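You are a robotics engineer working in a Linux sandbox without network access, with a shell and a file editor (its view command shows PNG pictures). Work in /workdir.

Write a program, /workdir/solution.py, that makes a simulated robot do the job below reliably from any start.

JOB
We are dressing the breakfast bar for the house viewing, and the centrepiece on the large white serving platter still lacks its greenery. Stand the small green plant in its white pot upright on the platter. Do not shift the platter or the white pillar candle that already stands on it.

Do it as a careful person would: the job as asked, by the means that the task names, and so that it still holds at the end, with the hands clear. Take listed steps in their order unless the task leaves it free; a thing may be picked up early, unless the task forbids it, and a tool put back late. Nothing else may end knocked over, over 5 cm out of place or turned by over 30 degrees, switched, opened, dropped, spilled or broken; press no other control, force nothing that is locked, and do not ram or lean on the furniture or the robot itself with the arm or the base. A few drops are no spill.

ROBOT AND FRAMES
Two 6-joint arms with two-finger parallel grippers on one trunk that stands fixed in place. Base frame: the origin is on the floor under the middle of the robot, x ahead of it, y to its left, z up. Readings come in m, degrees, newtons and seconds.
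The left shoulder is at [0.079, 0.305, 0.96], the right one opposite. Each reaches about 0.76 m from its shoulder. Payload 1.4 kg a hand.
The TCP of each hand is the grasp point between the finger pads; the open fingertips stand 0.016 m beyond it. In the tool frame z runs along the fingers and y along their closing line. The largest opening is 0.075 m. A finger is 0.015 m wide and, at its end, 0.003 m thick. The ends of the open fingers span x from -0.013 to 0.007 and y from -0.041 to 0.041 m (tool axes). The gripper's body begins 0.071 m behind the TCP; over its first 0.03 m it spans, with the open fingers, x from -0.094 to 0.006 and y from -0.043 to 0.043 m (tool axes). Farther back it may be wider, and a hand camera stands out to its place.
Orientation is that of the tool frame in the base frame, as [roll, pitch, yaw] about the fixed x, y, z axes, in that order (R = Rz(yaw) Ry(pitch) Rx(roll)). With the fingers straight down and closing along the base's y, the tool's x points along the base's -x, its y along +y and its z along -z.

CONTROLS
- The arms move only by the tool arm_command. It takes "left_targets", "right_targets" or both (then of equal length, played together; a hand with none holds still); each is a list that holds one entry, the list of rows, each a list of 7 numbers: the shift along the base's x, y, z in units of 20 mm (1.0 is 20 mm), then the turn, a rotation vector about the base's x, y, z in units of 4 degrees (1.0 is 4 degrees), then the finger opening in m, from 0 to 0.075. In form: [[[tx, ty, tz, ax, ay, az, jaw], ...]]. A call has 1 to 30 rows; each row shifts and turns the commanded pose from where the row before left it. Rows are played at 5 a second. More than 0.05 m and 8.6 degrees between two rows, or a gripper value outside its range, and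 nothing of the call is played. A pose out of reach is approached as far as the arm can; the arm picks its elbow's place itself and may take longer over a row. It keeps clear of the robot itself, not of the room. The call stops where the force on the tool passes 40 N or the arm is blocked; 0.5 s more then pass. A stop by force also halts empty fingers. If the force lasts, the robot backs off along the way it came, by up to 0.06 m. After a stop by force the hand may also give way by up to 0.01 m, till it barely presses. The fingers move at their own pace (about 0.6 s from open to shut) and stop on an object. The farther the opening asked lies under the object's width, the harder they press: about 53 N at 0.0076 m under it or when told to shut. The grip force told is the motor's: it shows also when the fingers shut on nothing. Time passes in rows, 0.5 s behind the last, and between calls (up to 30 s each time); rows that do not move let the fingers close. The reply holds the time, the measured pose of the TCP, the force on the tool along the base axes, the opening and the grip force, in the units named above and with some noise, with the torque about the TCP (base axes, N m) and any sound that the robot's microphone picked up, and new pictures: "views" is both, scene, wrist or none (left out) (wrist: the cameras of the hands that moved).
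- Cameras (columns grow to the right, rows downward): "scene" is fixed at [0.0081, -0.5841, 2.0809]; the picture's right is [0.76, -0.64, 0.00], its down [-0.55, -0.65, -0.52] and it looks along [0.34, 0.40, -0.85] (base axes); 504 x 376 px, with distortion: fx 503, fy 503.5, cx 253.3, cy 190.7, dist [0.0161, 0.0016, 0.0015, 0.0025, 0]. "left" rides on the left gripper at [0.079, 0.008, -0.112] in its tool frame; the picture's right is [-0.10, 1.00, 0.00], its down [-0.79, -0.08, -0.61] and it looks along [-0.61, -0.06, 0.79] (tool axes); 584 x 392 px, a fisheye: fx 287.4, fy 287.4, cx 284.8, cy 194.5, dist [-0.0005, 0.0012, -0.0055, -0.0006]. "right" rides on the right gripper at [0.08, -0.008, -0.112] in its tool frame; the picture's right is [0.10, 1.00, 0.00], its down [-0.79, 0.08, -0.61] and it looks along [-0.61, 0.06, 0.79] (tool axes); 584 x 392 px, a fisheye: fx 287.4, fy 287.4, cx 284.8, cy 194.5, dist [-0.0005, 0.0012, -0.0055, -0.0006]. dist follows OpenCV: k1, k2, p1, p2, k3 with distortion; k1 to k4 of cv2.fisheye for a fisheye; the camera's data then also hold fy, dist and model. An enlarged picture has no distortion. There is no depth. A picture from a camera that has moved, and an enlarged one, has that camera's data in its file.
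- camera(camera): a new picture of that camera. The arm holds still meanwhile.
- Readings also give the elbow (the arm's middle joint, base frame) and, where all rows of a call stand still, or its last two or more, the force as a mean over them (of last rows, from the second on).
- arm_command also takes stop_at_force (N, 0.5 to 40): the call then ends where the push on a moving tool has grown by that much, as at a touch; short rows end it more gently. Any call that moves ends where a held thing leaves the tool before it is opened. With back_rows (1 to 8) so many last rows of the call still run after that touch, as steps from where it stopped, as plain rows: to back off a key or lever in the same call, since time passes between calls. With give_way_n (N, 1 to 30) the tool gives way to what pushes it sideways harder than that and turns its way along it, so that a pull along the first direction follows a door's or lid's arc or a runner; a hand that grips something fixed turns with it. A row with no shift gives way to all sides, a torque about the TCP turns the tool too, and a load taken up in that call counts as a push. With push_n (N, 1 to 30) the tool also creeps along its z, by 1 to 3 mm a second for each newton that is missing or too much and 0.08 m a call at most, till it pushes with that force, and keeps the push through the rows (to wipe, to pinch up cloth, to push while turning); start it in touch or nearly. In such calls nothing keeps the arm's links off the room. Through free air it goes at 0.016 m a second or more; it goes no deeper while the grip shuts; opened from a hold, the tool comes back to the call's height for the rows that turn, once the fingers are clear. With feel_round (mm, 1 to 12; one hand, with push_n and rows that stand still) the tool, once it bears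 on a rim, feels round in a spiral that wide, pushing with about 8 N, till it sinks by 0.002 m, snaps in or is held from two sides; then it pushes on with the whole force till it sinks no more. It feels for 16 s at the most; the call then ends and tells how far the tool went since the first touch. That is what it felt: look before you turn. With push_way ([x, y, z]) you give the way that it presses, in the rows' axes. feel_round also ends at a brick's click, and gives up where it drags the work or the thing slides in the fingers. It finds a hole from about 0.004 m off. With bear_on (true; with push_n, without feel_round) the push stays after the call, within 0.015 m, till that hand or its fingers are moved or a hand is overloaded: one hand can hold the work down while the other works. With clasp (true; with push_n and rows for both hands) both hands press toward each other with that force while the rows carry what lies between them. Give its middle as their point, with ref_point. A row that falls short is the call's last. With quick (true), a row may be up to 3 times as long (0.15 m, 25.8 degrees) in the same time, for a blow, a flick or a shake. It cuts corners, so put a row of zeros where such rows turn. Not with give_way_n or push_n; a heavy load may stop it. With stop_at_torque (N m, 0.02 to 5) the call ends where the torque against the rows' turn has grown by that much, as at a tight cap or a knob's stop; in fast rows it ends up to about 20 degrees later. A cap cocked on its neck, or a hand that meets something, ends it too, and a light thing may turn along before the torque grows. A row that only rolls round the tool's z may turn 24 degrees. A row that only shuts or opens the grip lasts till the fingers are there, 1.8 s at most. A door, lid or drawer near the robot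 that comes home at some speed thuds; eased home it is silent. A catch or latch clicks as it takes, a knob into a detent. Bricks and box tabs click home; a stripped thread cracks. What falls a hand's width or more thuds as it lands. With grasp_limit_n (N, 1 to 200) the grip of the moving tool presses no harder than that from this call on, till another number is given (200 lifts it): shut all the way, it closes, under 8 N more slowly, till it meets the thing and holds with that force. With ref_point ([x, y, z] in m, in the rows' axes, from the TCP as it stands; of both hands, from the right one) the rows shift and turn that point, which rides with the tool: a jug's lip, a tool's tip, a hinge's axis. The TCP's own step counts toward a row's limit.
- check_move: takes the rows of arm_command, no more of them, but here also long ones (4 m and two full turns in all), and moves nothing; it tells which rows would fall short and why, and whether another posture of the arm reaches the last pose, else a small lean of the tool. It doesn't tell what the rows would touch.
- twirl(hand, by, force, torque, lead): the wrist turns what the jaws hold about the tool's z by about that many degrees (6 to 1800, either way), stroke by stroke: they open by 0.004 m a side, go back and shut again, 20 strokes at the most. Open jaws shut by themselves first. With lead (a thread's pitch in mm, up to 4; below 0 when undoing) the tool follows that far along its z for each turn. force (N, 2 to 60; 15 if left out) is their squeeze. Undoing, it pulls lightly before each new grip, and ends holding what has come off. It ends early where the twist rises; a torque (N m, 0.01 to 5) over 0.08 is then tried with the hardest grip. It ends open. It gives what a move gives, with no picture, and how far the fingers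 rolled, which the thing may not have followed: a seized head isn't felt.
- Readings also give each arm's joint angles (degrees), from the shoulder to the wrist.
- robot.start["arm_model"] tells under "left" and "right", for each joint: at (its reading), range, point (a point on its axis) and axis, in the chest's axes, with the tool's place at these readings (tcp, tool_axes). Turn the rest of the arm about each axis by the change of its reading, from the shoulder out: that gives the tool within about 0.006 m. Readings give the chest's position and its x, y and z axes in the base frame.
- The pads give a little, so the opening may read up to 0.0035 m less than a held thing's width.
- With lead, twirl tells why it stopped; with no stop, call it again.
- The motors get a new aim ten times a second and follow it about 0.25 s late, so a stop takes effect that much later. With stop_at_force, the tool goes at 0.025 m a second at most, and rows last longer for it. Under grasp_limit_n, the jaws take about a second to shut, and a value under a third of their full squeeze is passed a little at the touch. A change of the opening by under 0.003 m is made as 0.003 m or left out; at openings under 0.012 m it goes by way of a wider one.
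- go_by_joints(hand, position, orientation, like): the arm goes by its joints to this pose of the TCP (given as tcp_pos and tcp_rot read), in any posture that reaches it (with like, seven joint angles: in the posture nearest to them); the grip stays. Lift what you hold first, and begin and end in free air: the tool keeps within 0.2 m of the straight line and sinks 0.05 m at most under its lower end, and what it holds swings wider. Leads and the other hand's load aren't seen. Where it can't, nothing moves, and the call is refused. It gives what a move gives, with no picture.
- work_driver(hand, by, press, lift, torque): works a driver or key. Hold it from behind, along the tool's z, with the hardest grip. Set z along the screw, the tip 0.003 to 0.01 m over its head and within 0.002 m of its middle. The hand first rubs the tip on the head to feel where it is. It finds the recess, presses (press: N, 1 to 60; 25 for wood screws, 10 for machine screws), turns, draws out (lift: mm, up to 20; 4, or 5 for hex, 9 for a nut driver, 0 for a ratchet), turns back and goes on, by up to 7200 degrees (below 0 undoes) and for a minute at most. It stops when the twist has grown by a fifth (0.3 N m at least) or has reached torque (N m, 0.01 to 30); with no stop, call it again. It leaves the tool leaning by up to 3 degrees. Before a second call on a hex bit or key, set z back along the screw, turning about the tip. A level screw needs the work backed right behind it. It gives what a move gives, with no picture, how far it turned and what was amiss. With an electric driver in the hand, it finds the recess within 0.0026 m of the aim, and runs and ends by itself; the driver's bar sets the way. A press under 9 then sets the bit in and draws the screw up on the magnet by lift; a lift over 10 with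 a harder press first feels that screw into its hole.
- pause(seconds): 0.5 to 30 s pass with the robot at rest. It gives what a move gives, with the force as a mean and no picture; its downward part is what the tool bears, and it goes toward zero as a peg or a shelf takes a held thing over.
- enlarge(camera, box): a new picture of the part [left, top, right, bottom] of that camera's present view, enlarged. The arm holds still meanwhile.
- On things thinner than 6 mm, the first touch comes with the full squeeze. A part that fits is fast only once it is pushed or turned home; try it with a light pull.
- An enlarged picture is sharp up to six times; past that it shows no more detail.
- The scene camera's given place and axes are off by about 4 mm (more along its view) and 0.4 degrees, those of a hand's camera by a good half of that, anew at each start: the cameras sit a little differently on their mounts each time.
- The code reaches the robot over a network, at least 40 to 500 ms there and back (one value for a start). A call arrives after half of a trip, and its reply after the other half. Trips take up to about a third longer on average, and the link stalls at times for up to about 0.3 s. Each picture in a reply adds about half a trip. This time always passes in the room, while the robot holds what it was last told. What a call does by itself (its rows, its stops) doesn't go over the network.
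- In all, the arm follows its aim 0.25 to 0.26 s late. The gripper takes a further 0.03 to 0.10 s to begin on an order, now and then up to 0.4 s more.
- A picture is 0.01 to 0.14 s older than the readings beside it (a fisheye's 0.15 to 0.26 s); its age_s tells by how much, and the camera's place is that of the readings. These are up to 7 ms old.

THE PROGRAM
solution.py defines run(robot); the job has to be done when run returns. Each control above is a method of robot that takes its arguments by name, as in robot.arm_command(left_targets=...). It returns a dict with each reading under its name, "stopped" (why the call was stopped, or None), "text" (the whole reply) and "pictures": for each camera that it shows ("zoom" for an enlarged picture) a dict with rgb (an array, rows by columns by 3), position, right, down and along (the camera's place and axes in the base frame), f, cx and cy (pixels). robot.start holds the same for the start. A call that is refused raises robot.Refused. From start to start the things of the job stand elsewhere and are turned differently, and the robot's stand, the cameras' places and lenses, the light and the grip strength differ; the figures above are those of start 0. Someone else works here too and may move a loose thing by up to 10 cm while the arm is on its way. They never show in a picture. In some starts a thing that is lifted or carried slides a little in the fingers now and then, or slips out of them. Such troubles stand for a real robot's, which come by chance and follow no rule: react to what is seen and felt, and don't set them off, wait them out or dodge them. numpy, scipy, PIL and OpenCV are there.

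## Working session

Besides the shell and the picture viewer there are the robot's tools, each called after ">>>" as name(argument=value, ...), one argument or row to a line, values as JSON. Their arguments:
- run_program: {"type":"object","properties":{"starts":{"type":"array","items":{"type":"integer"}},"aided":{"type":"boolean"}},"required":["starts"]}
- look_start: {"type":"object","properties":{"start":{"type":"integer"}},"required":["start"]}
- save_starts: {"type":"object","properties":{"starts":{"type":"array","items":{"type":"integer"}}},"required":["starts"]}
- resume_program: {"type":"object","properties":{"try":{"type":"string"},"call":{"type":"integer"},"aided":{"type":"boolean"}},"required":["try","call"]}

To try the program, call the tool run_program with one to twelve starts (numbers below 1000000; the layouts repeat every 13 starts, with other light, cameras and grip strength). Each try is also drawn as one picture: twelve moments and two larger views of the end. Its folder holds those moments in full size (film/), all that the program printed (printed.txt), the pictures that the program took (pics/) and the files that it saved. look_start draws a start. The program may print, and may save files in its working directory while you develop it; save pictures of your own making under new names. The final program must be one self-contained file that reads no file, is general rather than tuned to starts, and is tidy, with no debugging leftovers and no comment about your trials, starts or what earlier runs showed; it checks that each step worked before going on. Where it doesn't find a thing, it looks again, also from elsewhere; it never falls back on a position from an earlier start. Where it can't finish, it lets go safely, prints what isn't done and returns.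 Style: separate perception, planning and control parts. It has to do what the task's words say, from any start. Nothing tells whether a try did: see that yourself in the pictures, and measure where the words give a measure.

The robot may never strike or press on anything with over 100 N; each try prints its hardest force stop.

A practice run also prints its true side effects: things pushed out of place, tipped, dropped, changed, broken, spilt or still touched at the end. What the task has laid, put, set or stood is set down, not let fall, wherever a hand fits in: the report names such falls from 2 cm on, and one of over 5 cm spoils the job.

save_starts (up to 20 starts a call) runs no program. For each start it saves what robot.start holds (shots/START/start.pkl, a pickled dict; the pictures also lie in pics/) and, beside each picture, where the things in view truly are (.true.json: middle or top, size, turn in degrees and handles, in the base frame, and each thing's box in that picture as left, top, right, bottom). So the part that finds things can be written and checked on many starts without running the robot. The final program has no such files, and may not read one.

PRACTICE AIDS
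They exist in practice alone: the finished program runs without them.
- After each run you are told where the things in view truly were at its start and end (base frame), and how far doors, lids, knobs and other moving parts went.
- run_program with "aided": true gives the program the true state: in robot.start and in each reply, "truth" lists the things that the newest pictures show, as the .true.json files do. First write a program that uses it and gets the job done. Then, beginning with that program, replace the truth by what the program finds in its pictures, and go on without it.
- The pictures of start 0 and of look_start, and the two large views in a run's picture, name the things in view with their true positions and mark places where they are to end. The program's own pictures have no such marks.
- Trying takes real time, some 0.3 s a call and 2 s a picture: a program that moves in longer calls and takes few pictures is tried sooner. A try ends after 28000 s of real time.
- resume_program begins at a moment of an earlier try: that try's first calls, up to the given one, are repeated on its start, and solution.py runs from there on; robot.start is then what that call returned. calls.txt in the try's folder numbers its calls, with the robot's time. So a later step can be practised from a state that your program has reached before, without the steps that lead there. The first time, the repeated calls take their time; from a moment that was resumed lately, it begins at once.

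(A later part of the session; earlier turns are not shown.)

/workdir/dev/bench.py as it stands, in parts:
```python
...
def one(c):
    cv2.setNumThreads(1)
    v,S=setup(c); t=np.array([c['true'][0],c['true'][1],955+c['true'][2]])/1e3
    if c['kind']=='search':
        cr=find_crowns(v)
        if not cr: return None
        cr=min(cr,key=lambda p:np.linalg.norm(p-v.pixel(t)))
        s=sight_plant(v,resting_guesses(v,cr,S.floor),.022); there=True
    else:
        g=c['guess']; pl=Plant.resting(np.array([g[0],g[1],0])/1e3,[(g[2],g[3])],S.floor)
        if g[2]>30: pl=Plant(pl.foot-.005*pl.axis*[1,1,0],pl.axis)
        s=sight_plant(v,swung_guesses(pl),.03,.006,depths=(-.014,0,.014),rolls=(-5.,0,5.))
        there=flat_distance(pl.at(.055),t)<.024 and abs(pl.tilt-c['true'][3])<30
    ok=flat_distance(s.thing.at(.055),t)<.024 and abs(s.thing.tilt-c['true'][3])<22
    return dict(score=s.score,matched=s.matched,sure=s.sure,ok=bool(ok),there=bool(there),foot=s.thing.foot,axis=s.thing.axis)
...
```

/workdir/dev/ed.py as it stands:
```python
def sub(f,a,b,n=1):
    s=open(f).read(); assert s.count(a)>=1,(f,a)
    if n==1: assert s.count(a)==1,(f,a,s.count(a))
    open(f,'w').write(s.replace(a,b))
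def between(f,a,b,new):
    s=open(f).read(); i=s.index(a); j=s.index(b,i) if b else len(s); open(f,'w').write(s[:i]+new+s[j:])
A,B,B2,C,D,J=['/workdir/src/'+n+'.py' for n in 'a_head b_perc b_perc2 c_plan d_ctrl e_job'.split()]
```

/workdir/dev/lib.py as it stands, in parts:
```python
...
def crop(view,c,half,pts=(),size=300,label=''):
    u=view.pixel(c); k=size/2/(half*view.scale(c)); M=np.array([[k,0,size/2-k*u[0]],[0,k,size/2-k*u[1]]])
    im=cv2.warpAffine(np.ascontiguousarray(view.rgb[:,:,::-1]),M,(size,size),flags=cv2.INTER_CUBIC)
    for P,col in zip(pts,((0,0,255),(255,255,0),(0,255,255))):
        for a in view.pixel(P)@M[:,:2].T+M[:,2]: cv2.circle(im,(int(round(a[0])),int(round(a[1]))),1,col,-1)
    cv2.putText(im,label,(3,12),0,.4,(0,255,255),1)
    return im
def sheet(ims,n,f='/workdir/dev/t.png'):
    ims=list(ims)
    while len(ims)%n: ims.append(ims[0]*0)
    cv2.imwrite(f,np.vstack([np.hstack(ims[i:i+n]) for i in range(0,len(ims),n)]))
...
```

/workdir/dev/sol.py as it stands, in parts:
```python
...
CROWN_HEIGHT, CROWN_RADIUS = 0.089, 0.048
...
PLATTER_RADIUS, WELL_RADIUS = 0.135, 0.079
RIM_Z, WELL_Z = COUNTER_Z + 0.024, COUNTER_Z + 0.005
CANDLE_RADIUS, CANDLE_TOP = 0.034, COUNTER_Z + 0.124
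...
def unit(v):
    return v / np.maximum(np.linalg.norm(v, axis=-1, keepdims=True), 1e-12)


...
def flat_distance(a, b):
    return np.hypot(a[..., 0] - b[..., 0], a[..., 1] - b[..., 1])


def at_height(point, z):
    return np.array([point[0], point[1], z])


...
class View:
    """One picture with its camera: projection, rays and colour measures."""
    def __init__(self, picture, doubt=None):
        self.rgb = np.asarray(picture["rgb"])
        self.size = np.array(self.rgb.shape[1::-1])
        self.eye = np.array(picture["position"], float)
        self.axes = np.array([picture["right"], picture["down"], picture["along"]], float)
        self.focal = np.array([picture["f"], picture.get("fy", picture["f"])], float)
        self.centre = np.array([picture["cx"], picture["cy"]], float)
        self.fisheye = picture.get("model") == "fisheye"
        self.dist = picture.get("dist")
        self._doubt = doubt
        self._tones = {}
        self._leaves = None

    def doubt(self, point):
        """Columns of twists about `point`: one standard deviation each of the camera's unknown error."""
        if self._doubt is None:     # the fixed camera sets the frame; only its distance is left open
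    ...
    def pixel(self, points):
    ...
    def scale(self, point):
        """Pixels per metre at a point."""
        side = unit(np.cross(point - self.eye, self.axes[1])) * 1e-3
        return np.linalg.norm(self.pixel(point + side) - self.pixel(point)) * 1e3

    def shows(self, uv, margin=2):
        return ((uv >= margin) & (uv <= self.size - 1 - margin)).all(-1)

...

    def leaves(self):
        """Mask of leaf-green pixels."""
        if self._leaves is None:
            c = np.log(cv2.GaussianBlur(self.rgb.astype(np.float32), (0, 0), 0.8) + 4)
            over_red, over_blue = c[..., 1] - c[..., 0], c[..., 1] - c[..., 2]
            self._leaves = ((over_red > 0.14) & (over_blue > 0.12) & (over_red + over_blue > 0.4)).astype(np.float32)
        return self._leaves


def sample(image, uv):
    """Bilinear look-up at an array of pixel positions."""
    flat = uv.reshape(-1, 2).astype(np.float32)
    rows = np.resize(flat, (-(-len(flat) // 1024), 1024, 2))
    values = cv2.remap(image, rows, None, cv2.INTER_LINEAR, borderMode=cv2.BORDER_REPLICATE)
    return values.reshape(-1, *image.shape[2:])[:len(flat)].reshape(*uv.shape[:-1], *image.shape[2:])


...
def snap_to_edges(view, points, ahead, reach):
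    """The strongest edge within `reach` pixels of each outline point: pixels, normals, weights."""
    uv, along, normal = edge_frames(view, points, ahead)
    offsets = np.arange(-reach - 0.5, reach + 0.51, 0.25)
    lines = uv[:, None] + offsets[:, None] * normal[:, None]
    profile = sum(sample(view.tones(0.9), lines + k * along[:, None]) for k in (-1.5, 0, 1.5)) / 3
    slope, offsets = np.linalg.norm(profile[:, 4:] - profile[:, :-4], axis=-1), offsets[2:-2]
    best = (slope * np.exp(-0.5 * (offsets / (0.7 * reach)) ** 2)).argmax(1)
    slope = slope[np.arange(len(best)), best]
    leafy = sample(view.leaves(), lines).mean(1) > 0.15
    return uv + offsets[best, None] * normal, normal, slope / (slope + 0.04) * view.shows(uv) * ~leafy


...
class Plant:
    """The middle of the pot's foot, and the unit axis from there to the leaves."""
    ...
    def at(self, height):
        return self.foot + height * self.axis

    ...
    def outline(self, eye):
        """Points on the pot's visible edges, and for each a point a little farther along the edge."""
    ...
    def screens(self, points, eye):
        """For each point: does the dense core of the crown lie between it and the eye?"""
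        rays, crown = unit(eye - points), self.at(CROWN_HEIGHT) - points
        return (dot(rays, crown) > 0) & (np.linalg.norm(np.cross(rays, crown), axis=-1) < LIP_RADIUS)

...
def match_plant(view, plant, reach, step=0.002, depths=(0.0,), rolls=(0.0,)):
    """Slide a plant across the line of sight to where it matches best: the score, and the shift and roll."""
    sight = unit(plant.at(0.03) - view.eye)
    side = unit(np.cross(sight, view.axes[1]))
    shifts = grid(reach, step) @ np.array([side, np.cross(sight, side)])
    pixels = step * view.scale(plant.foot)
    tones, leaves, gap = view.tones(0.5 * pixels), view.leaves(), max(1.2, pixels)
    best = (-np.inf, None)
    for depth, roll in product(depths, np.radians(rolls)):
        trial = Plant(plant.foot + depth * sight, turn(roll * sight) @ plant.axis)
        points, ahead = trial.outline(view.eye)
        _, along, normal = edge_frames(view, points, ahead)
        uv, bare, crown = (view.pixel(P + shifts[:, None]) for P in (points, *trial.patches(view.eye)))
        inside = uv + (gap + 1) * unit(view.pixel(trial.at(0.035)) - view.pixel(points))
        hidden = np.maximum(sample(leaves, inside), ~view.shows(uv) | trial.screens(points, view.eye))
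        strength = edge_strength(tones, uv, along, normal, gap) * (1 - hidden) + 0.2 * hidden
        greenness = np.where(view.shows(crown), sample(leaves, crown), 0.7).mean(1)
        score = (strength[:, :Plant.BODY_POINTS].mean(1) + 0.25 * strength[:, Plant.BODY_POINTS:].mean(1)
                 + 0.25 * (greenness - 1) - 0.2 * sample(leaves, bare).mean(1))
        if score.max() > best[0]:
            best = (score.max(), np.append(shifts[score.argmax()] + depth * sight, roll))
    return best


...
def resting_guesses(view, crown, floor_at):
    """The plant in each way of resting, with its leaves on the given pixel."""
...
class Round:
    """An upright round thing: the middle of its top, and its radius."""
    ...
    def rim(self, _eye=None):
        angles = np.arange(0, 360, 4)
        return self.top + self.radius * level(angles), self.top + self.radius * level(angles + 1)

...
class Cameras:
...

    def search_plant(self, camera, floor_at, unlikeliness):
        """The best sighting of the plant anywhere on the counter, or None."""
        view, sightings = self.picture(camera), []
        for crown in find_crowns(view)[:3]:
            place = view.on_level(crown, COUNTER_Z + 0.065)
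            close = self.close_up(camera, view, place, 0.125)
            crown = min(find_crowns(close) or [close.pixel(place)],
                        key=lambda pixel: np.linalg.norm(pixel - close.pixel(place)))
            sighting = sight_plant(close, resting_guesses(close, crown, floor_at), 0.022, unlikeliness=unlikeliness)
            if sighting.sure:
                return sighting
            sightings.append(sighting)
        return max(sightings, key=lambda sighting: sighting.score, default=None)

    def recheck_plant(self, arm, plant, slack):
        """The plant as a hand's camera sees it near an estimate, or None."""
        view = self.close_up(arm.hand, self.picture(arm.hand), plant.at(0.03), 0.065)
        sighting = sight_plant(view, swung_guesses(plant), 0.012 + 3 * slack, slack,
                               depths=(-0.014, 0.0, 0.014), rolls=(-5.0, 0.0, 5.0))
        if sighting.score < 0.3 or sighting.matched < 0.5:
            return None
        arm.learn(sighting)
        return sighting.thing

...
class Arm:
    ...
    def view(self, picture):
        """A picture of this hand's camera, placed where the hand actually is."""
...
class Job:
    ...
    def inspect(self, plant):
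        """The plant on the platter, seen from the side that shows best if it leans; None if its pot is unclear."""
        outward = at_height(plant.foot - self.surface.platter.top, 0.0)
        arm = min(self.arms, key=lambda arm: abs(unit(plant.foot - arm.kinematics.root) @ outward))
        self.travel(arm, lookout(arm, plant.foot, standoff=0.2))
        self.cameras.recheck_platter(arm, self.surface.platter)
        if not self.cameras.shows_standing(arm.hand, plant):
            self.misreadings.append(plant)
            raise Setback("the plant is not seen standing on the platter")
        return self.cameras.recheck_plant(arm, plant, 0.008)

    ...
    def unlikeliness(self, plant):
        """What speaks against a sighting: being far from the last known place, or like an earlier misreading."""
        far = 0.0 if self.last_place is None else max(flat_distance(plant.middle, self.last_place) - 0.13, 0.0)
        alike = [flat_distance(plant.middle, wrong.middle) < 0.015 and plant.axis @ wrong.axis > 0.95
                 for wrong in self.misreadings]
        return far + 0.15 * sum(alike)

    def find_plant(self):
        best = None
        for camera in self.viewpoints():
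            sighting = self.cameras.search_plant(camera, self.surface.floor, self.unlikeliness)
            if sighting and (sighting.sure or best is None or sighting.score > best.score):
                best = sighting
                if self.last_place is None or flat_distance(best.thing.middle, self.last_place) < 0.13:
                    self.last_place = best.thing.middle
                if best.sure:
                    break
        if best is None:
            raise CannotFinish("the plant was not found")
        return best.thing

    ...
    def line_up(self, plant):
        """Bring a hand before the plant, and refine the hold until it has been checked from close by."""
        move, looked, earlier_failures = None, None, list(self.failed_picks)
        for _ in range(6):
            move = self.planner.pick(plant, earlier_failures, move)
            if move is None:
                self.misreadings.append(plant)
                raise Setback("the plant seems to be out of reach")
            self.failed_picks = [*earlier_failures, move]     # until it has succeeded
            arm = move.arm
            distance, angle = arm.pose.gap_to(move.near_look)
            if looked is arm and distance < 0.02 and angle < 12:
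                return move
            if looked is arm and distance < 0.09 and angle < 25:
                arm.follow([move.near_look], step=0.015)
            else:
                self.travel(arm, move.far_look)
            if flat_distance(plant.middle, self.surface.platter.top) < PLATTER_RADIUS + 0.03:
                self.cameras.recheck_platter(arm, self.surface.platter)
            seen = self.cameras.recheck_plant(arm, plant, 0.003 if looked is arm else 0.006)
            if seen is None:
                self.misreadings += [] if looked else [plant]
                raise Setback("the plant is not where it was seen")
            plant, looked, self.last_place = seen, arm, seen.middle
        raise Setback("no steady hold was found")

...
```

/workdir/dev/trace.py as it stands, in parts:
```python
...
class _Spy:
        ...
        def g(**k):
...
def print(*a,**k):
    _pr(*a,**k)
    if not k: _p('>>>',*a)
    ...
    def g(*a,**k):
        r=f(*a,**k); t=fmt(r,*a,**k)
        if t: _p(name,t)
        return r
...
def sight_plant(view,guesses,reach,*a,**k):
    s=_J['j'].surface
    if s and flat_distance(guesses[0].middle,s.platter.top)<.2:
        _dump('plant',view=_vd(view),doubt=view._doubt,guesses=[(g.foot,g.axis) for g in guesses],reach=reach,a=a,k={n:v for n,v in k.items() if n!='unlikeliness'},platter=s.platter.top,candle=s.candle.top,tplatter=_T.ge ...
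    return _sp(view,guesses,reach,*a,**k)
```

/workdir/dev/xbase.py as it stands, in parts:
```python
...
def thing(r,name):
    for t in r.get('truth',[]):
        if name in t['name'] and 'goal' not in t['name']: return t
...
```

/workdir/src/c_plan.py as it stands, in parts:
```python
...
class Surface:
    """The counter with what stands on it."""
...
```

View /tmp/t.png

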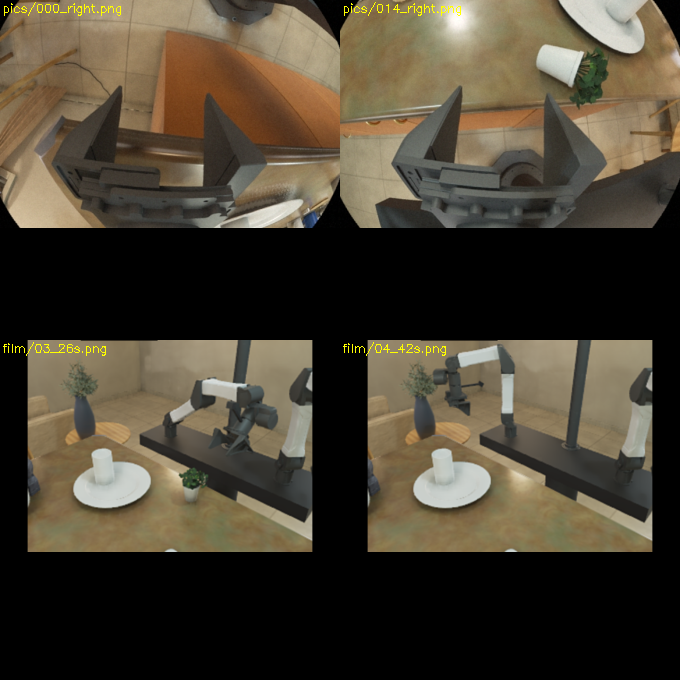

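```bash
cd /workdir/dev; cat lib.py | head -30; cat > bench2.py <<'EOF'
from lib import *
import multiprocessing as mp, glob
def load():
    C=[]
    for f in sorted(glob.glob('../runs/058_*/dump.pkl')+glob.glob('../runs/06*/dump.pkl')):
        with open(f,'rb') as h:
            while True:
                try: d=pickle.load(h)
                except EOFError: break
                if d['kind']=='plant' and d['truth']: d['run']=f.split('/')[2]; C.append(d)
    return C
def tpos(c):
    t=np.array(c['truth']['centre']); off=c['platter']-np.array(c['tplatter'])/1e3; return t+off*[1,1,0]
def mkview(c):
    v=View(c['view'],c['doubt']); S=Surface(Round(c['platter'],PLATTER_RADIUS),Round(c['candle'],CANDLE_RADIUS))
    if hasattr(v,'centrepiece') or hasattr(v,'surface'): v.surface=S
    return v,S
def one(i):
    cv2.setNumThreads(1); c=C[i]; v,S=mkview(c); t=tpos(c)
    G=[Plant(*g) for g in c['guesses']]
    s=sight_plant(v,G,c['reach'],*c['a'],**c['k'])
    tl=c['truth']['tilt']
    near=lambda p,d,a: flat_distance(p.at(.055),t)<d and abs(p.tilt-tl)<a
    return dict(score=s.score,matched=s.matched,sure=s.sure,ok=bool(near(s.thing,.019,20)),there=bool(len(G)>5 or near(G[0],.024,30)),foot=s.thing.foot,axis=s.thing.axis)
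C=load()
if __name__=='__main__':
    t0=time.time()
    with mp.Pool(2) as p: R=p.map(one,range(len(C)),4)
    pickle.dump(R,open(f'b2_{sys.argv[1]}.pkl','wb')); print(len(C),'%.0f s'%(time.time()-t0))
    for name,f in (('scene',lambda c:c['doubt'] is None),('wrist search',lambda c:c['doubt'] is not None and len(c['guesses'])>5),('check',lambda c:len(c['guesses'])<=5)):
        for lying in (0,1):
            G=[(i,r) for i,r in enumerate(R) if f(C[i]) and (C[i]['truth']['tilt']>30)==lying]
            if not G: continue
            good=np.array([(r['score'],r['matched']) for i,r in G if r['ok'] and r['there']]).reshape(-1,2)
            print(name,'lying' if lying else 'standing','right %d/%d'%(len(good),sum(r['there'] for i,r in G)),*(('score',np.percentile(good[:,0],[0,10,25,50]).round(2),'matched',np.percentile(good[:,1],[0,10,25]).round(2)) if len(good) else ()),'sure',sum(r['sure'] and r['ok'] for i,r in G))
            print('    wrong:',' '.join('%d:%.2f/%.2f'%(i,r['score'],r['matched']) for i,r in sorted(G,key=lambda g:-g[1]['score']) if not r['ok'])[:330])
EOF
python3 bench2.py base
```

```text
import json,pickle,glob,sys,time,os
_src=''.join(open(f).read() for f in sorted(glob.glob('/workdir/src/*.py')))
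exec(compile(_src,'src','exec'))
np.set_printoptions(precision=3,suppress=True,linewidth=170)
def loadp(f):
    p=json.load(open(f.replace('.png','.json'))); p['rgb']=cv2.imread(f)[:,:,::-1].copy(); return p
def loadv(f): return View(loadp(f))
def startof(n): return pickle.load(open(f'/workdir/shots/{n}/start.pkl','rb'))
def crop(view,c,half,pts=(),size=300,label=''):
    u=view.pixel(c); k=size/2/(half*view.scale(c)); M=np.array([[k,0,size/2-k*u[0]],[0,k,size/2-k*u[1]]])
    im=cv2.warpAffine(np.ascontiguousarray(view.rgb[:,:,::-1]),M,(size,size),flags=cv2.INTER_CUBIC)
    for P,col in zip(pts,((0,0,255),(255,255,0),(0,255,255))):
        for a in view.pixel(P)@M[:,:2].T+M[:,2]: cv2.circle(im,(int(round(a[0])),int(round(a[1]))),1,col,-1)
    cv2.putText(im,label,(3,12),0,.4,(0,255,255),1)
    return im
def sheet(ims,n,f='/workdir/dev/t.png'):
    ims=list(ims)
    while len(ims)%n: ims.append(ims[0]*0)
    cv2.imwrite(f,np.vstack([np.hstack(ims[i:i+n]) for i in range(0,len(ims),n)]))
LAY={0:(.641,.074,164,.57,-.17),1:(.669,.183,-171,.57,-.07),2:(.42,.138,-64,.52,-.12),3:(.443,.053,-173,.57,-.22),4:(.488,.301,-138,.57,-.07),5:(.479,.115,0,.57,-.17),6:(.548,.048,170,.52,-.22),7:(.547,.161,84,.57,-.17),8:(.481,.025,-147,.57,-.22),9:(.472,.019,-92,.57,-.27),10:(.433,.135,95,.57,-.12),11:(.515,.202,-106,.57,-.17),12:(.542,.068,-18,.57,-.27)}
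class Fake:
    def __init__(s,n): s.start=startof(n)
def world(n):
    x,y,yaw,px,py=LAY[n]; r=Fake(n); arms=[Arm(r,h) for h in HANDS]
    S=Surface(Round(np.array([px,py,RIM_Z]),PLATTER_RADIUS),Round(np.array([px,py-.048,CANDLE_TOP]),CANDLE_RADIUS),(Round(np.array([px+.09,py+.36,TRINKET_TOP]),.019),))
    return arms,S,Plant(np.array([x,y,.9])-.008*level(np.array(yaw)),UP)
def gtxt(g): return 'lean %.0f h %.0f s %.0f'%(np.degrees(np.arctan2(-g.R[2,2],g.R[0,2])),g.p[2]*1000,-g.p[0]*1000)
def mtxt(m):
    q,sl=m.arm.reach(m.hold); z=m.hold.R[:,2]
    return '%s %s hd %.0f pitch %.0f roll %.0f j6 %.0f slack %.0f cost %.1f at (%.3f %.3f) tilt %.0f/%.0f'%(m.arm.hand[0],gtxt(grip_on(m.plant,m.hold)),heading_of(z),np.degrees(np.arcsin(-z[2])),np.degrees(np.arcsin(m.hold.R[2,1])),np.degrees(q[5]),sl,m.cost,*m.plant.foot[:2],m.plant.tilt,heading_of(m.plant.axis))
115 82 s
scene standing right 1/1 score [0.39 0.39 0.39 0.39] matched [0.8 0.8 0.8] sure 1
    wrong: 
scene lying right 22/27 score [0.27 0.28 0.38 0.49] matched [0.42 0.44 0.67] sure 14
    wrong: 42:0.38/0.60 55:0.36/0.47 35:0.36/0.54 49:0.36/0.51 31:0.35/0.49
wrist search standing right 1/3 score [0.57 0.57 0.57 0.57] matched [0.91 0.91 0.91] sure 1
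    wrong: 93:0.45/0.70 92:0.29/0.85
wrist search lying right 23/51 score [0.21 0.33 0.4  0.59] matched [0.42 0.58 0.73] sure 16
    wrong: 47:0.60/0.54 54:0.59/0.62 56:0.56/0.84 40:0.56/0.62 7:0.55/0.84 9:0.52/0.85 11:0.50/0.93 112:0.48/0.59 32:0.47/0.79 66:0.44/0.69 38:0.44/0.59 98:0.42/0.58 73:0.42/0.79 99:0.41/0.81 52:0.41/0.52 45:0.40/0.88 46:0.39/0.68 29:0.39/0.86 26:0.38/0.61 113:0.38/0.58 39:0.37/0.73 107:0.37/0.57 53:0.37/0.63 106:0.35/0.53 97:0.32/0.32 108
check standing right 3/3 score [0.4  0.41 0.43 0.46] matched [0.6  0.63 0.67] sure 3
    wrong: 
check lying right 21/25 score [0.17 0.24 0.37 0.48] matched [0.25 0.33 0.51] sure 11
    wrong: 34:0.30/0.64 109:0.30/0.40 103:0.24/0.47 100:0.21/0.23 41:0.19/0.09 67:0.14/0.30 30:0.14/0.24 8:0.09/0.16 10:0.08/0.07
```

```bash
cd /workdir/dev; cat > show2.py <<'EOF'
from bench2 import *
R=pickle.load(open(f'b2_{sys.argv[1]}.pkl','rb')); ims=[]
for i in map(int,sys.argv[2:]):
    c=C[i]; v,S=mkview(c); r=R[i]; p=Plant(r['foot'],r['axis'])
    ims.append(crop(v,tpos(c),.1,[p.outline(v.eye)[0],S.platter.rim()[0],tpos(c)[None]],size=290,label='%d %s %.2f/%.2f t%.0f/%.0f'%(i,c['run'][-3:],r['score'],r['matched'],p.tilt,c['truth']['tilt'])))
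sheet(ims,4)
EOF
python3 show2.py base 47 54 56 40 7 9 11 112 32 66 38 98 73 99 45 42
```

```text
(no output)
```

View /workdir/dev/t.png

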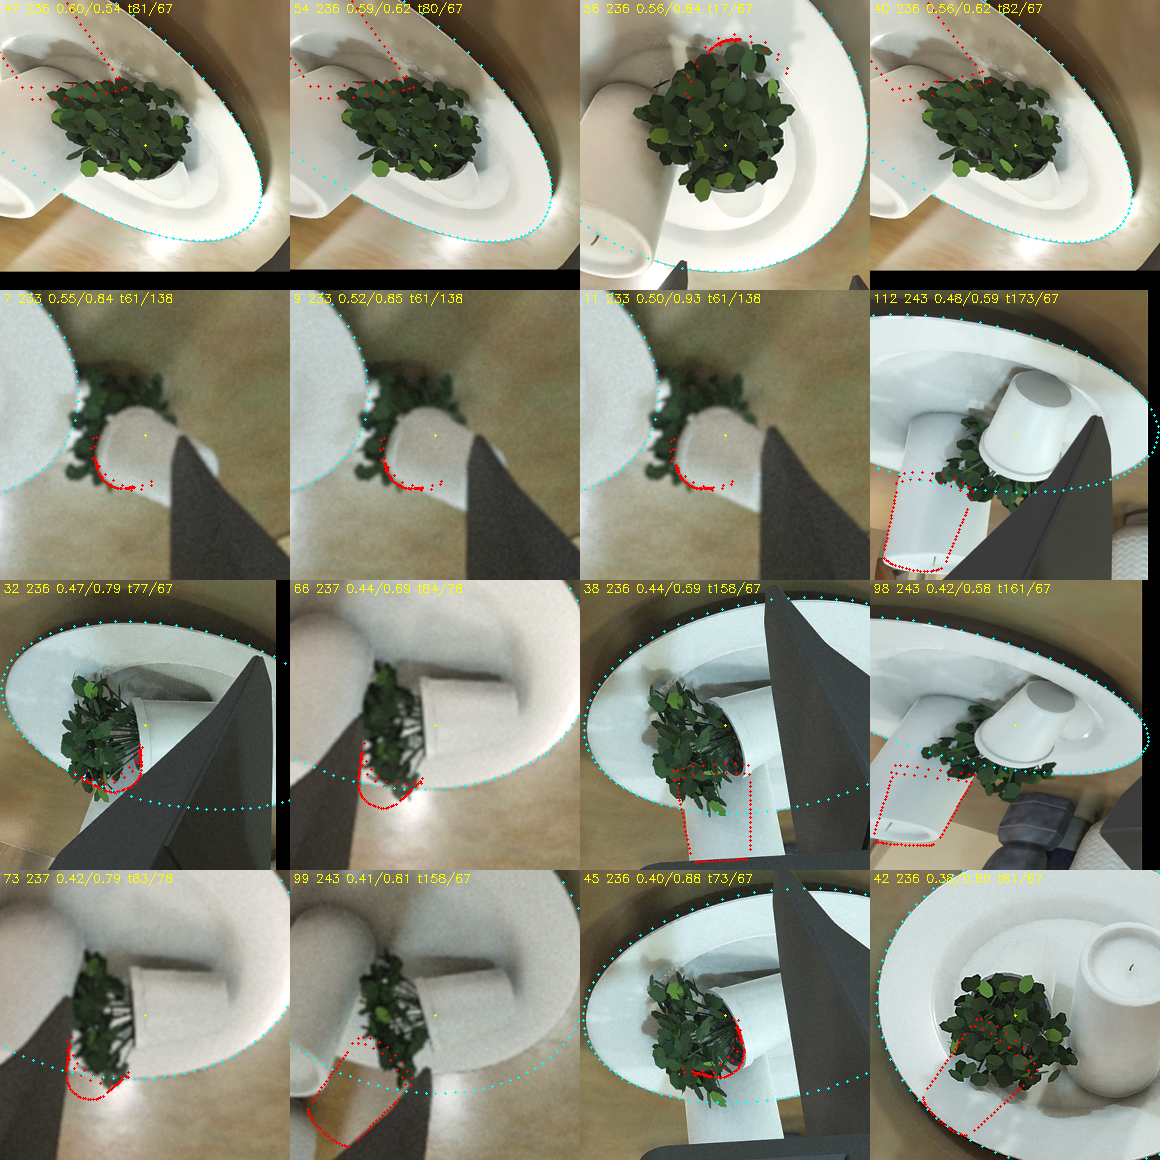

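```bash
cd /workdir/dev; python3 bench.py pre; PYTHONPATH=. python3 - <<'EOF'
from ed import *
sub(B,'''        self._leaves = None

    def doubt''','''        self._leaves = None
        self.clutter = np.zeros(self.rgb.shape[:2], np.float32)     # mask of edges that belong to known things

    def doubt''')
sub(B,'''    def leaves(self):
        """Mask of leaf-green pixels."""''','''    def disregard(self, platter, candle):
        """Mask the platter's rim and the candle, whose edges would outdo those of the pot beside them."""
        width = int(max(0.007 * self.scale(platter.top), 2))
        rim, top = (self.pixel(thing.rim()[0]) for thing in (platter, candle))
        foot = self.pixel(Round(at_height(candle.top, WELL_Z), candle.radius).rim()[0])
        pillar = cv2.convexHull(np.vstack([top, foot]).astype(np.int32))
        cv2.fillConvexPoly(self.clutter, pillar, 1.0)
        cv2.polylines(self.clutter, [rim.astype(np.int32), pillar], True, 1.0, width)

    def leaves(self):
        """Mask of leaf-green pixels."""''')
sub(B,'''    leafy = sample(view.leaves(), lines).mean(1) > 0.15
    return uv + offsets[best, None] * normal, normal, slope / (slope + 0.04) * view.shows(uv) * ~leafy''','''    found = uv + offsets[best, None] * normal
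    hidden = (sample(view.leaves(), lines).mean(1) > 0.15) | (sample(view.clutter, found) > 0.5) | ~view.shows(uv)
    return found, normal, slope / (slope + 0.04) * ~hidden''')
sub(B,'''        hidden = np.maximum(sample(leaves, inside), ~view.shows(uv) | trial.screens(points, view.eye))
''','''        hidden = np.maximum(sample(leaves, inside), ~view.shows(uv) | trial.screens(points, view.eye))
        hidden = np.maximum(hidden, sample(view.clutter, uv))
''')
sub(B,'''        greenness = np.where(view.shows(crown), sample(leaves, crown), 0.7).mean(1)
''','''        greenness = np.maximum(sample(leaves, crown), 0.7 * sample(view.clutter, crown))
        greenness = np.where(view.shows(crown), greenness, 0.7).mean(1)
''')
sub('bench2.py',"if hasattr(v,'centrepiece') or hasattr(v,'surface'): v.surface=S","if hasattr(v,'disregard'): v.disregard(S.platter,S.candle)")
EOF
python3 bench2.py mask
```

```text
212 s
scene standing right 75/78 score [0.39 0.49 0.54 0.59] matched [0.57 0.87 0.92]
    wrong: 39:0.51/0.45 395:0.51/0.73 227:0.41/0.69
scene lying right 57/59 score [0.34 0.47 0.66 0.81] matched [0.62 0.71 0.9 ]
    wrong: 215:0.43/0.54 247:0.39/0.78
wrist search standing right 3/6 score [0.5  0.51 0.54 0.58] matched [0.8  0.81 0.84]
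    wrong: 365:0.39/0.93 78:0.29/0.42 282:0.26/0.66
wrist search lying right 31/47 score [0.3  0.35 0.46 0.57] matched [0.47 0.49 0.79]
    wrong: 191:0.63/0.82 184:0.61/0.79 102:0.54/0.65 98:0.53/0.85 90:0.49/0.74 97:0.47/0.61 207:0.43/0.80 91:0.42/0.82 201:0.39/0.46 188:0.39/0.87 186:0.36/0.52 203:0.35/0.47 187:0.34/0.49 209:0.33/0.69 195:0.30/0.60 206:0.29/0.54
check standing right 80/80 score [0.11 0.3  0.44 0.56] matched [0.04 0.68 0.8 ]
    wrong: 228:0.30/0.47 348:0.25/0.32 396:0.24/0.40 51:0.11/0.21 354:0.11/0.23 366:0.04/0.00 361:0.02/0.11 24:-0.09/0.04
check lying right 90/100 score [0.13 0.34 0.54 0.71] matched [0.08 0.51 0.8 ]
    wrong: 313:0.87/0.97 88:0.64/0.49 119:0.57/0.66 115:0.53/0.54 123:0.53/0.77 120:0.50/0.54 55:0.50/0.59 111:0.47/0.67 96:0.47/0.53 100:0.41/0.54 110:0.41/0.49 117:0.38/0.54 101:0.36/0.81 116:0.32/0.65 202:0.30/0.53 103:0.29/0.35 99:0.28/0.19 192:0.28/0.25 208:0.28/0.49 185:0.23/0.22 70:0.17/0.38 232:0.13/0.33 105:0.12/0.48 356:0.10/0.42
115 74 s
scene standing right 1/1 score [0.4 0.4 0.4 0.4] matched [0.8 0.8 0.8] sure 1
    wrong: 
scene lying right 22/27 score [0.26 0.31 0.46 0.51] matched [0.45 0.47 0.67] sure 17
    wrong: 55:0.36/0.71 42:0.33/0.85 49:0.31/0.79 31:0.31/0.81 35:0.31/0.81
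wrist search standing right 1/3 score [0.48 0.48 0.48 0.48] matched [0.89 0.89 0.89] sure 1
    wrong: 92:0.34/0.54 93:0.28/0.69
wrist search lying right 31/51 score [0.3  0.34 0.4  0.44] matched [0.5  0.56 0.67] sure 22
    wrong: 56:0.56/0.84 7:0.55/0.84 40:0.54/0.46 54:0.53/0.48 9:0.52/0.85 26:0.48/0.81 47:0.48/0.64 25:0.40/0.80 27:0.40/0.66 50:0.39/0.77 29:0.38/0.88 97:0.37/0.68 38:0.36/0.61 28:0.34/0.84 46:0.33/0.50 11:0.33/0.77 52:0.32/0.58 99:0.31/0.83 114:0.30/0.79 39:0.27/0.96
check standing right 3/3 score [0.41 0.42 0.44 0.47] matched [0.6  0.63 0.67] sure 3
    wrong: 
check lying right 24/25 score [0.27 0.33 0.37 0.39] matched [0.28 0.48 0.56] sure 10
    wrong: 34:0.30/0.64 67:0.16/0.42 30:0.13/0.31 8:0.12/0.20 41:0.05/0.10 10:0.05/0.13
```

```bash
cd /workdir/dev; python3 show2.py mask 56 40 26 47 25 27 50 29 97 38 28 46 52 99 114 55
```

```text
(no output)
```

View /workdir/dev/t.png

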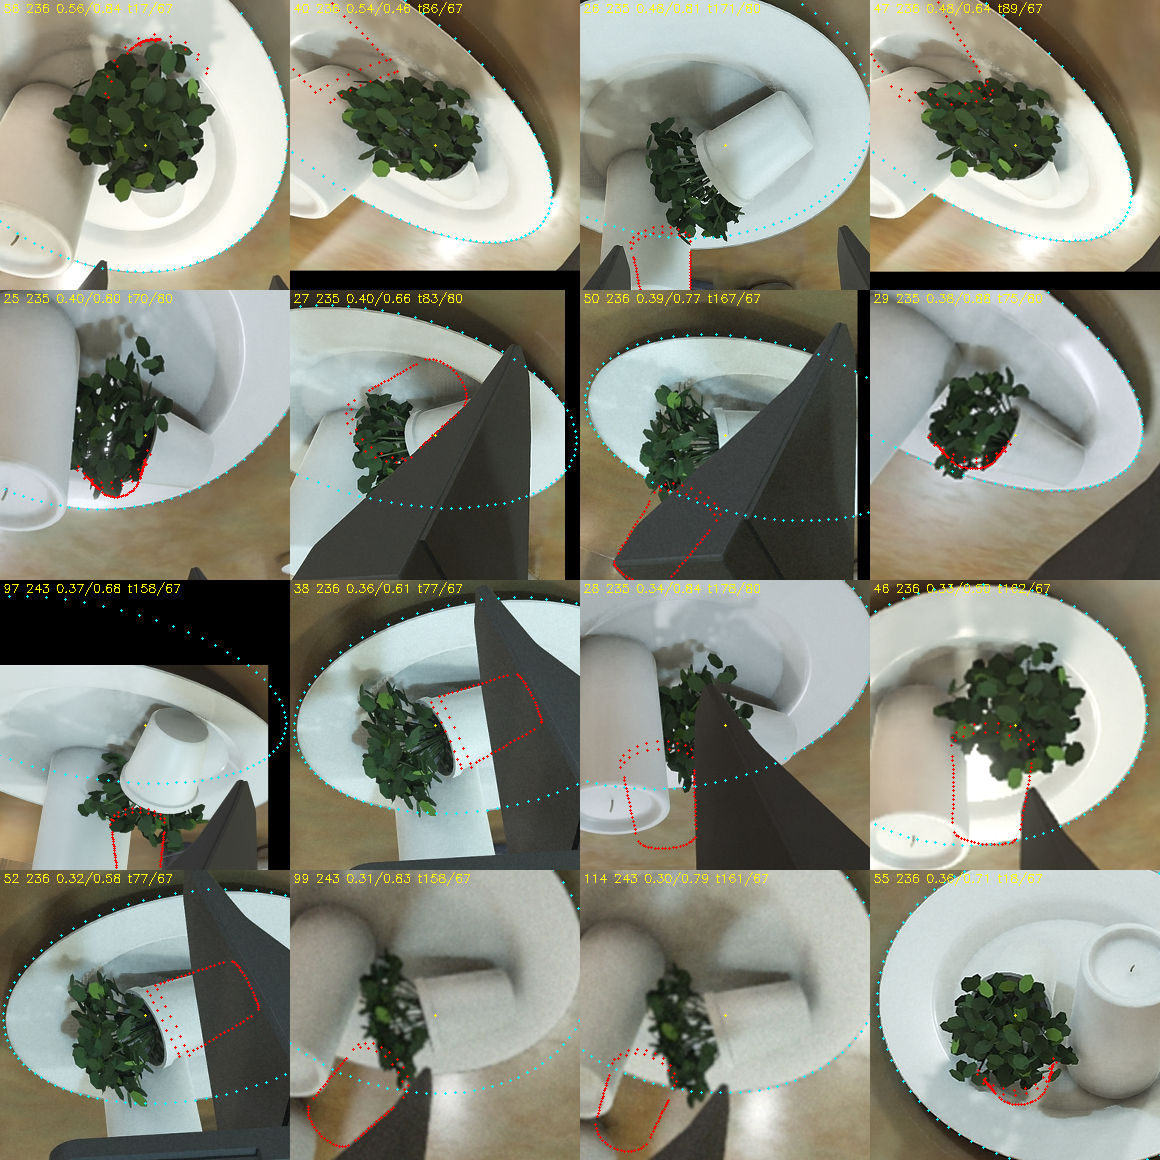

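```bash
cd /workdir/dev; PYTHONPATH=. python3 - <<'EOF'
from ed import *
sub(B,'''        hidden = np.maximum(hidden, sample(view.clutter, uv))
''','''        hidden = np.maximum(np.maximum(hidden, sample(view.clutter, uv)), end_on)
''')
sub(B,'''        uv, bare, crown = (view.pixel(P + shifts[:, None])''','''        end_on = np.clip(1 - np.linalg.norm(np.cross(unit(ahead - points), sight), axis=1) / 0.55, 0, 1)
        uv, bare, crown = (view.pixel(P + shifts[:, None])''')
sub('bench2.py',"s=sight_plant(v,G,c['reach'],*c['a'],**c['k'])","""k=dict(c['k'])
    if len(G)>5: k['unlikeliness']=lambda p:.1*(p.tilt>140)+.3*(flat_distance(np.array([p.at(.01),p.at(.04),p.at(.07)]),S.candle.top).min()<CANDLE_RADIUS+.008)
    s=sight_plant(v,G,c['reach'],*c['a'],**k)""")
EOF
python3 bench2.py endon; python3 bench.py endon
```

```text
115 73 s
scene standing right 1/1 score [0.4 0.4 0.4 0.4] matched [0.8 0.8 0.8] sure 1
    wrong: 
scene lying right 22/27 score [0.26 0.31 0.46 0.51] matched [0.45 0.47 0.67] sure 17
    wrong: 42:0.31/0.85 31:0.30/0.81 35:0.30/0.81 49:0.29/0.79 55:0.27/0.45
wrist search standing right 1/3 score [0.48 0.48 0.48 0.48] matched [0.89 0.89 0.89] sure 1
    wrong: 93:0.28/0.69 92:0.28/0.79
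wrist search lying right 37/51 score [0.26 0.33 0.38 0.42] matched [0.5  0.56 0.58] sure 22
    wrong: 40:0.53/0.46 54:0.52/0.48 47:0.47/0.64 27:0.41/0.64 7:0.39/0.84 38:0.37/0.61 56:0.36/0.84 97:0.36/0.47 9:0.34/0.85 25:0.33/0.80 52:0.32/0.58 11:0.29/0.61 46:0.28/0.67 39:0.27/0.96
check standing right 3/3 score [0.41 0.42 0.44 0.47] matched [0.6  0.63 0.67] sure 3
    wrong: 
check lying right 24/25 score [0.27 0.33 0.37 0.39] matched [0.28 0.48 0.56] sure 10
    wrong: 34:0.30/0.64 67:0.16/0.42 30:0.13/0.31 8:0.12/0.20 41:0.05/0.10 10:0.05/0.13
181 s
scene standing right 75/78 score [0.38 0.47 0.53 0.59] matched [0.57 0.87 0.92]
    wrong: 39:0.51/0.45 395:0.51/0.73 227:0.41/0.69
scene lying right 57/59 score [0.29 0.46 0.66 0.81] matched [0.62 0.71 0.9 ]
    wrong: 215:0.42/0.54 247:0.38/0.78
wrist search standing right 4/6 score [0.35 0.37 0.46 0.54] matched [0.8  0.81 0.86]
    wrong: 78:0.26/0.42 282:0.26/0.66
wrist search lying right 29/47 score [0.34 0.36 0.47 0.57] matched [0.48 0.56 0.79]
    wrong: 98:0.53/0.85 90:0.49/0.74 91:0.46/0.96 184:0.45/0.79 191:0.45/0.82 97:0.45/0.61 207:0.43/0.80 201:0.39/0.46 188:0.39/0.87 189:0.38/0.71 186:0.36/0.52 203:0.35/0.47 187:0.34/0.49 102:0.34/0.86 209:0.33/0.69 195:0.30/0.60 204:0.29/0.37 206:0.29/0.54
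check standing right 80/80 score [0.11 0.3  0.44 0.56] matched [0.04 0.68 0.8 ]
    wrong: 228:0.30/0.47 348:0.25/0.32 396:0.24/0.40 51:0.11/0.21 354:0.11/0.23 366:0.04/0.00 361:0.02/0.11 24:-0.09/0.04
check lying right 90/100 score [0.13 0.33 0.53 0.7 ] matched [0.08 0.5  0.8 ]
    wrong: 313:0.87/0.97 88:0.64/0.49 119:0.57/0.66 115:0.53/0.54 123:0.53/0.77 120:0.50/0.54 55:0.50/0.59 111:0.47/0.67 96:0.47/0.53 100:0.41/0.54 110:0.41/0.49 117:0.38/0.54 101:0.36/0.81 202:0.35/0.65 116:0.32/0.65 99:0.28/0.19 192:0.28/0.25 208:0.28/0.49 185:0.23/0.22 103:0.19/0.35 232:0.13/0.33 105:0.12/0.48 356:0.10/0.42 70:0.08/0.38
```

```bash
cd /workdir/dev; PYTHONPATH=. python3 - <<'EOF'
from ed import *
sub(B,'''    def disregard(self, platter, candle):
        """Mask the platter's rim and the candle, whose edges would outdo those of the pot beside them."""
        width = int(max(0.007 * self.scale(platter.top), 2))
''','''    def disregard(self, platter, candle, near):
        """Mask the platter's rim and the candle, whose edges would outdo those of a pot near them."""
        width = int(np.clip(0.007 * self.scale(near), 2, 60))
''')
sub(B2,'''    def search_plant(self, camera, floor_at, unlikeliness):''','''    def search_plant(self, camera, surface, unlikeliness):''')
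sub(B2,'''            sighting = sight_plant(close, resting_guesses(close, crown, floor_at), 0.022, unlikeliness=unlikeliness)
''','''            close.disregard(surface.platter, surface.candle, place)
            guesses = resting_guesses(close, crown, surface.floor)
            sighting = sight_plant(close, guesses, 0.022, unlikeliness=unlikeliness)
''')
sub(B2,'''    def recheck_plant(self, arm, plant, slack):''','''    def recheck_plant(self, arm, plant, surface, slack):''')
sub(B2,'''plant.at(0.03), 0.065)
''','''plant.at(0.03), 0.065)
        view.disregard(surface.platter, surface.candle, plant.foot)
''')
sub(J,"recheck_plant(arm, plant, 0.008)","recheck_plant(arm, plant, self.surface, 0.008)")
sub(J,"recheck_plant(arm, plant, 0.003 if","recheck_plant(arm, plant, self.surface, 0.003 if")
sub(J,"search_plant(camera, self.surface.floor,","search_plant(camera, self.surface,")
sub(J,'''        """What speaks against a sighting: being far from the last known place, or like an earlier misreading."""
''','''        """What speaks against a sighting: far from the last known place, like an earlier misreading, or odd."""
''')
sub(J,'''        return far + 0.15 * sum(alike)''','''        in_candle = flat_distance(plant.at(np.array([[0.01], [0.04], [0.07]])), self.surface.candle.top).min() < 0.04
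        return far + 0.15 * sum(alike) + 0.3 * in_candle + 0.1 * (plant.tilt > 140)''')
sub('bench2.py',"v.disregard(S.platter,S.candle)","v.disregard(S.platter,S.candle,tpos(c))")
sub('bench.py',"    if c['kind']=='search':\n        cr=","    v.disregard(S.platter,Round(S.platter.top+[0,-.048,CANDLE_TOP-RIM_Z],CANDLE_RADIUS),t)\n    if c['kind']=='search':\n        cr=")
EOF
python3 bench.py mask2; cd ..; for s in 235 241; do echo == $s; grep -B4 "plant has moved" runs/058_start$s/trace.txt | grep -vE "learn|platter" | cut -c1-150; done
```

```text
191 s
scene standing right 75/78 score [0.38 0.47 0.53 0.59] matched [0.57 0.87 0.92]
    wrong: 395:0.51/0.73 227:0.41/0.69 39:0.27/0.57
scene lying right 58/59 score [0.33 0.39 0.63 0.77] matched [0.57 0.68 0.9 ]
    wrong: 247:0.38/0.78
wrist search standing right 4/6 score [0.35 0.36 0.43 0.52] matched [0.83 0.84 0.87]
    wrong: 78:0.27/0.43 282:0.26/0.66
wrist search lying right 32/47 score [0.27 0.3  0.45 0.54] matched [0.4  0.49 0.8 ]
    wrong: 98:0.44/0.55 207:0.43/0.80 90:0.40/0.73 188:0.39/0.87 189:0.35/0.88 97:0.35/0.78 203:0.34/0.69 186:0.34/0.51 201:0.33/0.77 102:0.33/0.65 91:0.33/0.59 209:0.33/0.69 195:0.30/0.60 187:0.29/0.39 206:0.29/0.54
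check standing right 80/80 score [0.11 0.3  0.44 0.56] matched [0.04 0.68 0.8 ]
    wrong: 228:0.30/0.47 348:0.25/0.32 396:0.24/0.40 51:0.11/0.21 354:0.11/0.23 366:0.04/0.00 361:0.02/0.11 24:-0.09/0.04
check lying right 90/100 score [0.23 0.36 0.52 0.7 ] matched [0.33 0.61 0.8 ]
    wrong: 313:0.87/0.97 88:0.59/0.51 111:0.55/0.69 110:0.52/0.62 115:0.52/0.52 116:0.50/0.61 96:0.47/0.60 112:0.46/0.53 121:0.45/0.62 120:0.44/0.69 202:0.35/0.65 101:0.35/0.59 117:0.35/0.64 99:0.32/0.24 208:0.31/0.47 105:0.25/0.38 232:0.13/0.33 356:0.10/0.42 192:0.08/0.12 70:0.08/0.38 172:0.06/0.10 185:0.04/0.13 400:0.03/0.22 20:0.01/0.02
== 235
 55 100s sight_plant 0.37 0.53 n5 (572 -29) tilt 84/-90 | true 562 -30 z-13 yaw 175 tilt 80
 55 100s pick r lean 37 h 42 s 4 hd 59 roll -20 slack 17 cost 9.8 (572 -29) tilt 84/-90
 57 107s sight_crown None | true 562 -30 z-13 yaw 175 tilt 80
 57 107s >>> Trying again: the plant has moved.
--
 73 147s sight_plant 0.42 0.51 n5 (571 -28) tilt 83/-91 | true 562 -30 z-13 yaw 175 tilt 80
 73 147s pick r lean 37 h 44 s 4 hd 56 roll -20 slack 16 cost 12.7 (571 -28) tilt 83/-91
 75 154s sight_crown None | true 562 -30 z-13 yaw 175 tilt 80
 75 154s >>> Trying again: the plant has moved.
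--
 91 194s sight_plant 0.41 0.53 n5 (571 -29) tilt 83/-91 | true 562 -30 z-13 yaw 175 tilt 80
 91 194s pick r lean 37 h 44 s 4 hd 57 roll -20 slack 16 cost 14.7 (571 -29) tilt 83/-91
 93 201s sight_crown None | true 562 -30 z-13 yaw 175 tilt 80
 93 201s >>> Trying again: the plant has moved.
== 241
 91 184s sight_plant 0.48 0.81 n5 (577 -135) tilt 66/-26 | true 590 -118 z-16 yaw 52 tilt 71
 91 184s pick r lean -150 h 40 s -0 hd -30 roll -4 slack 38 cost 30.8 (577 -135) tilt 66/-26
 93 190s sight_crown None | true 590 -118 z-16 yaw 52 tilt 71
 93 190s >>> Trying again: the plant has moved.
--
116 248s sight_plant 0.49 0.87 n5 (582 -131) tilt 67/-22 | true 590 -118 z-16 yaw 52 tilt 71
116 248s pick l lean -150 h 40 s 0 hd -46 roll -16 slack 10 cost 28.8 (582 -131) tilt 67/-22
118 254s sight_crown None | true 590 -118 z-16 yaw 52 tilt 71
118 254s >>> Trying again: the plant has moved.
```

```bash
cd /workdir/dev; cat > t24.py <<'EOF'
from lib import *
ims=[]
for run,ns in (('235',(57,75)),('241',(93,118))):
    with open(f'../runs/058_start{run}/dump.pkl','rb') as h:
        while True:
            try: d=pickle.load(h)
            except EOFError: break
            if d['kind']=='crown' and d['n'] in ns:
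                v=View(d['view']); p=Plant(d['foot'],d['axis']); im=np.ascontiguousarray(v.rgb[:,:,::-1]).copy()
                u=v.pixel(p.at(CROWN_HEIGHT)); cv2.circle(im,tuple(map(int,u)),int(CROWN_RADIUS*v.scale(p.at(CROWN_HEIGHT))),(0,0,255),1); ims.append(im[:390,:580])
                print(run,(v.eye-p.foot)@p.axis,v.leaves().sum())
sheet(ims,2)
EOF
python3 t24.py
```

```text
235 0.18246857123457824 1514.0
235 0.1839410091578451 2124.0
241 -0.09895624413818398 2649.0
241 -0.09785257241476203 2842.0
```

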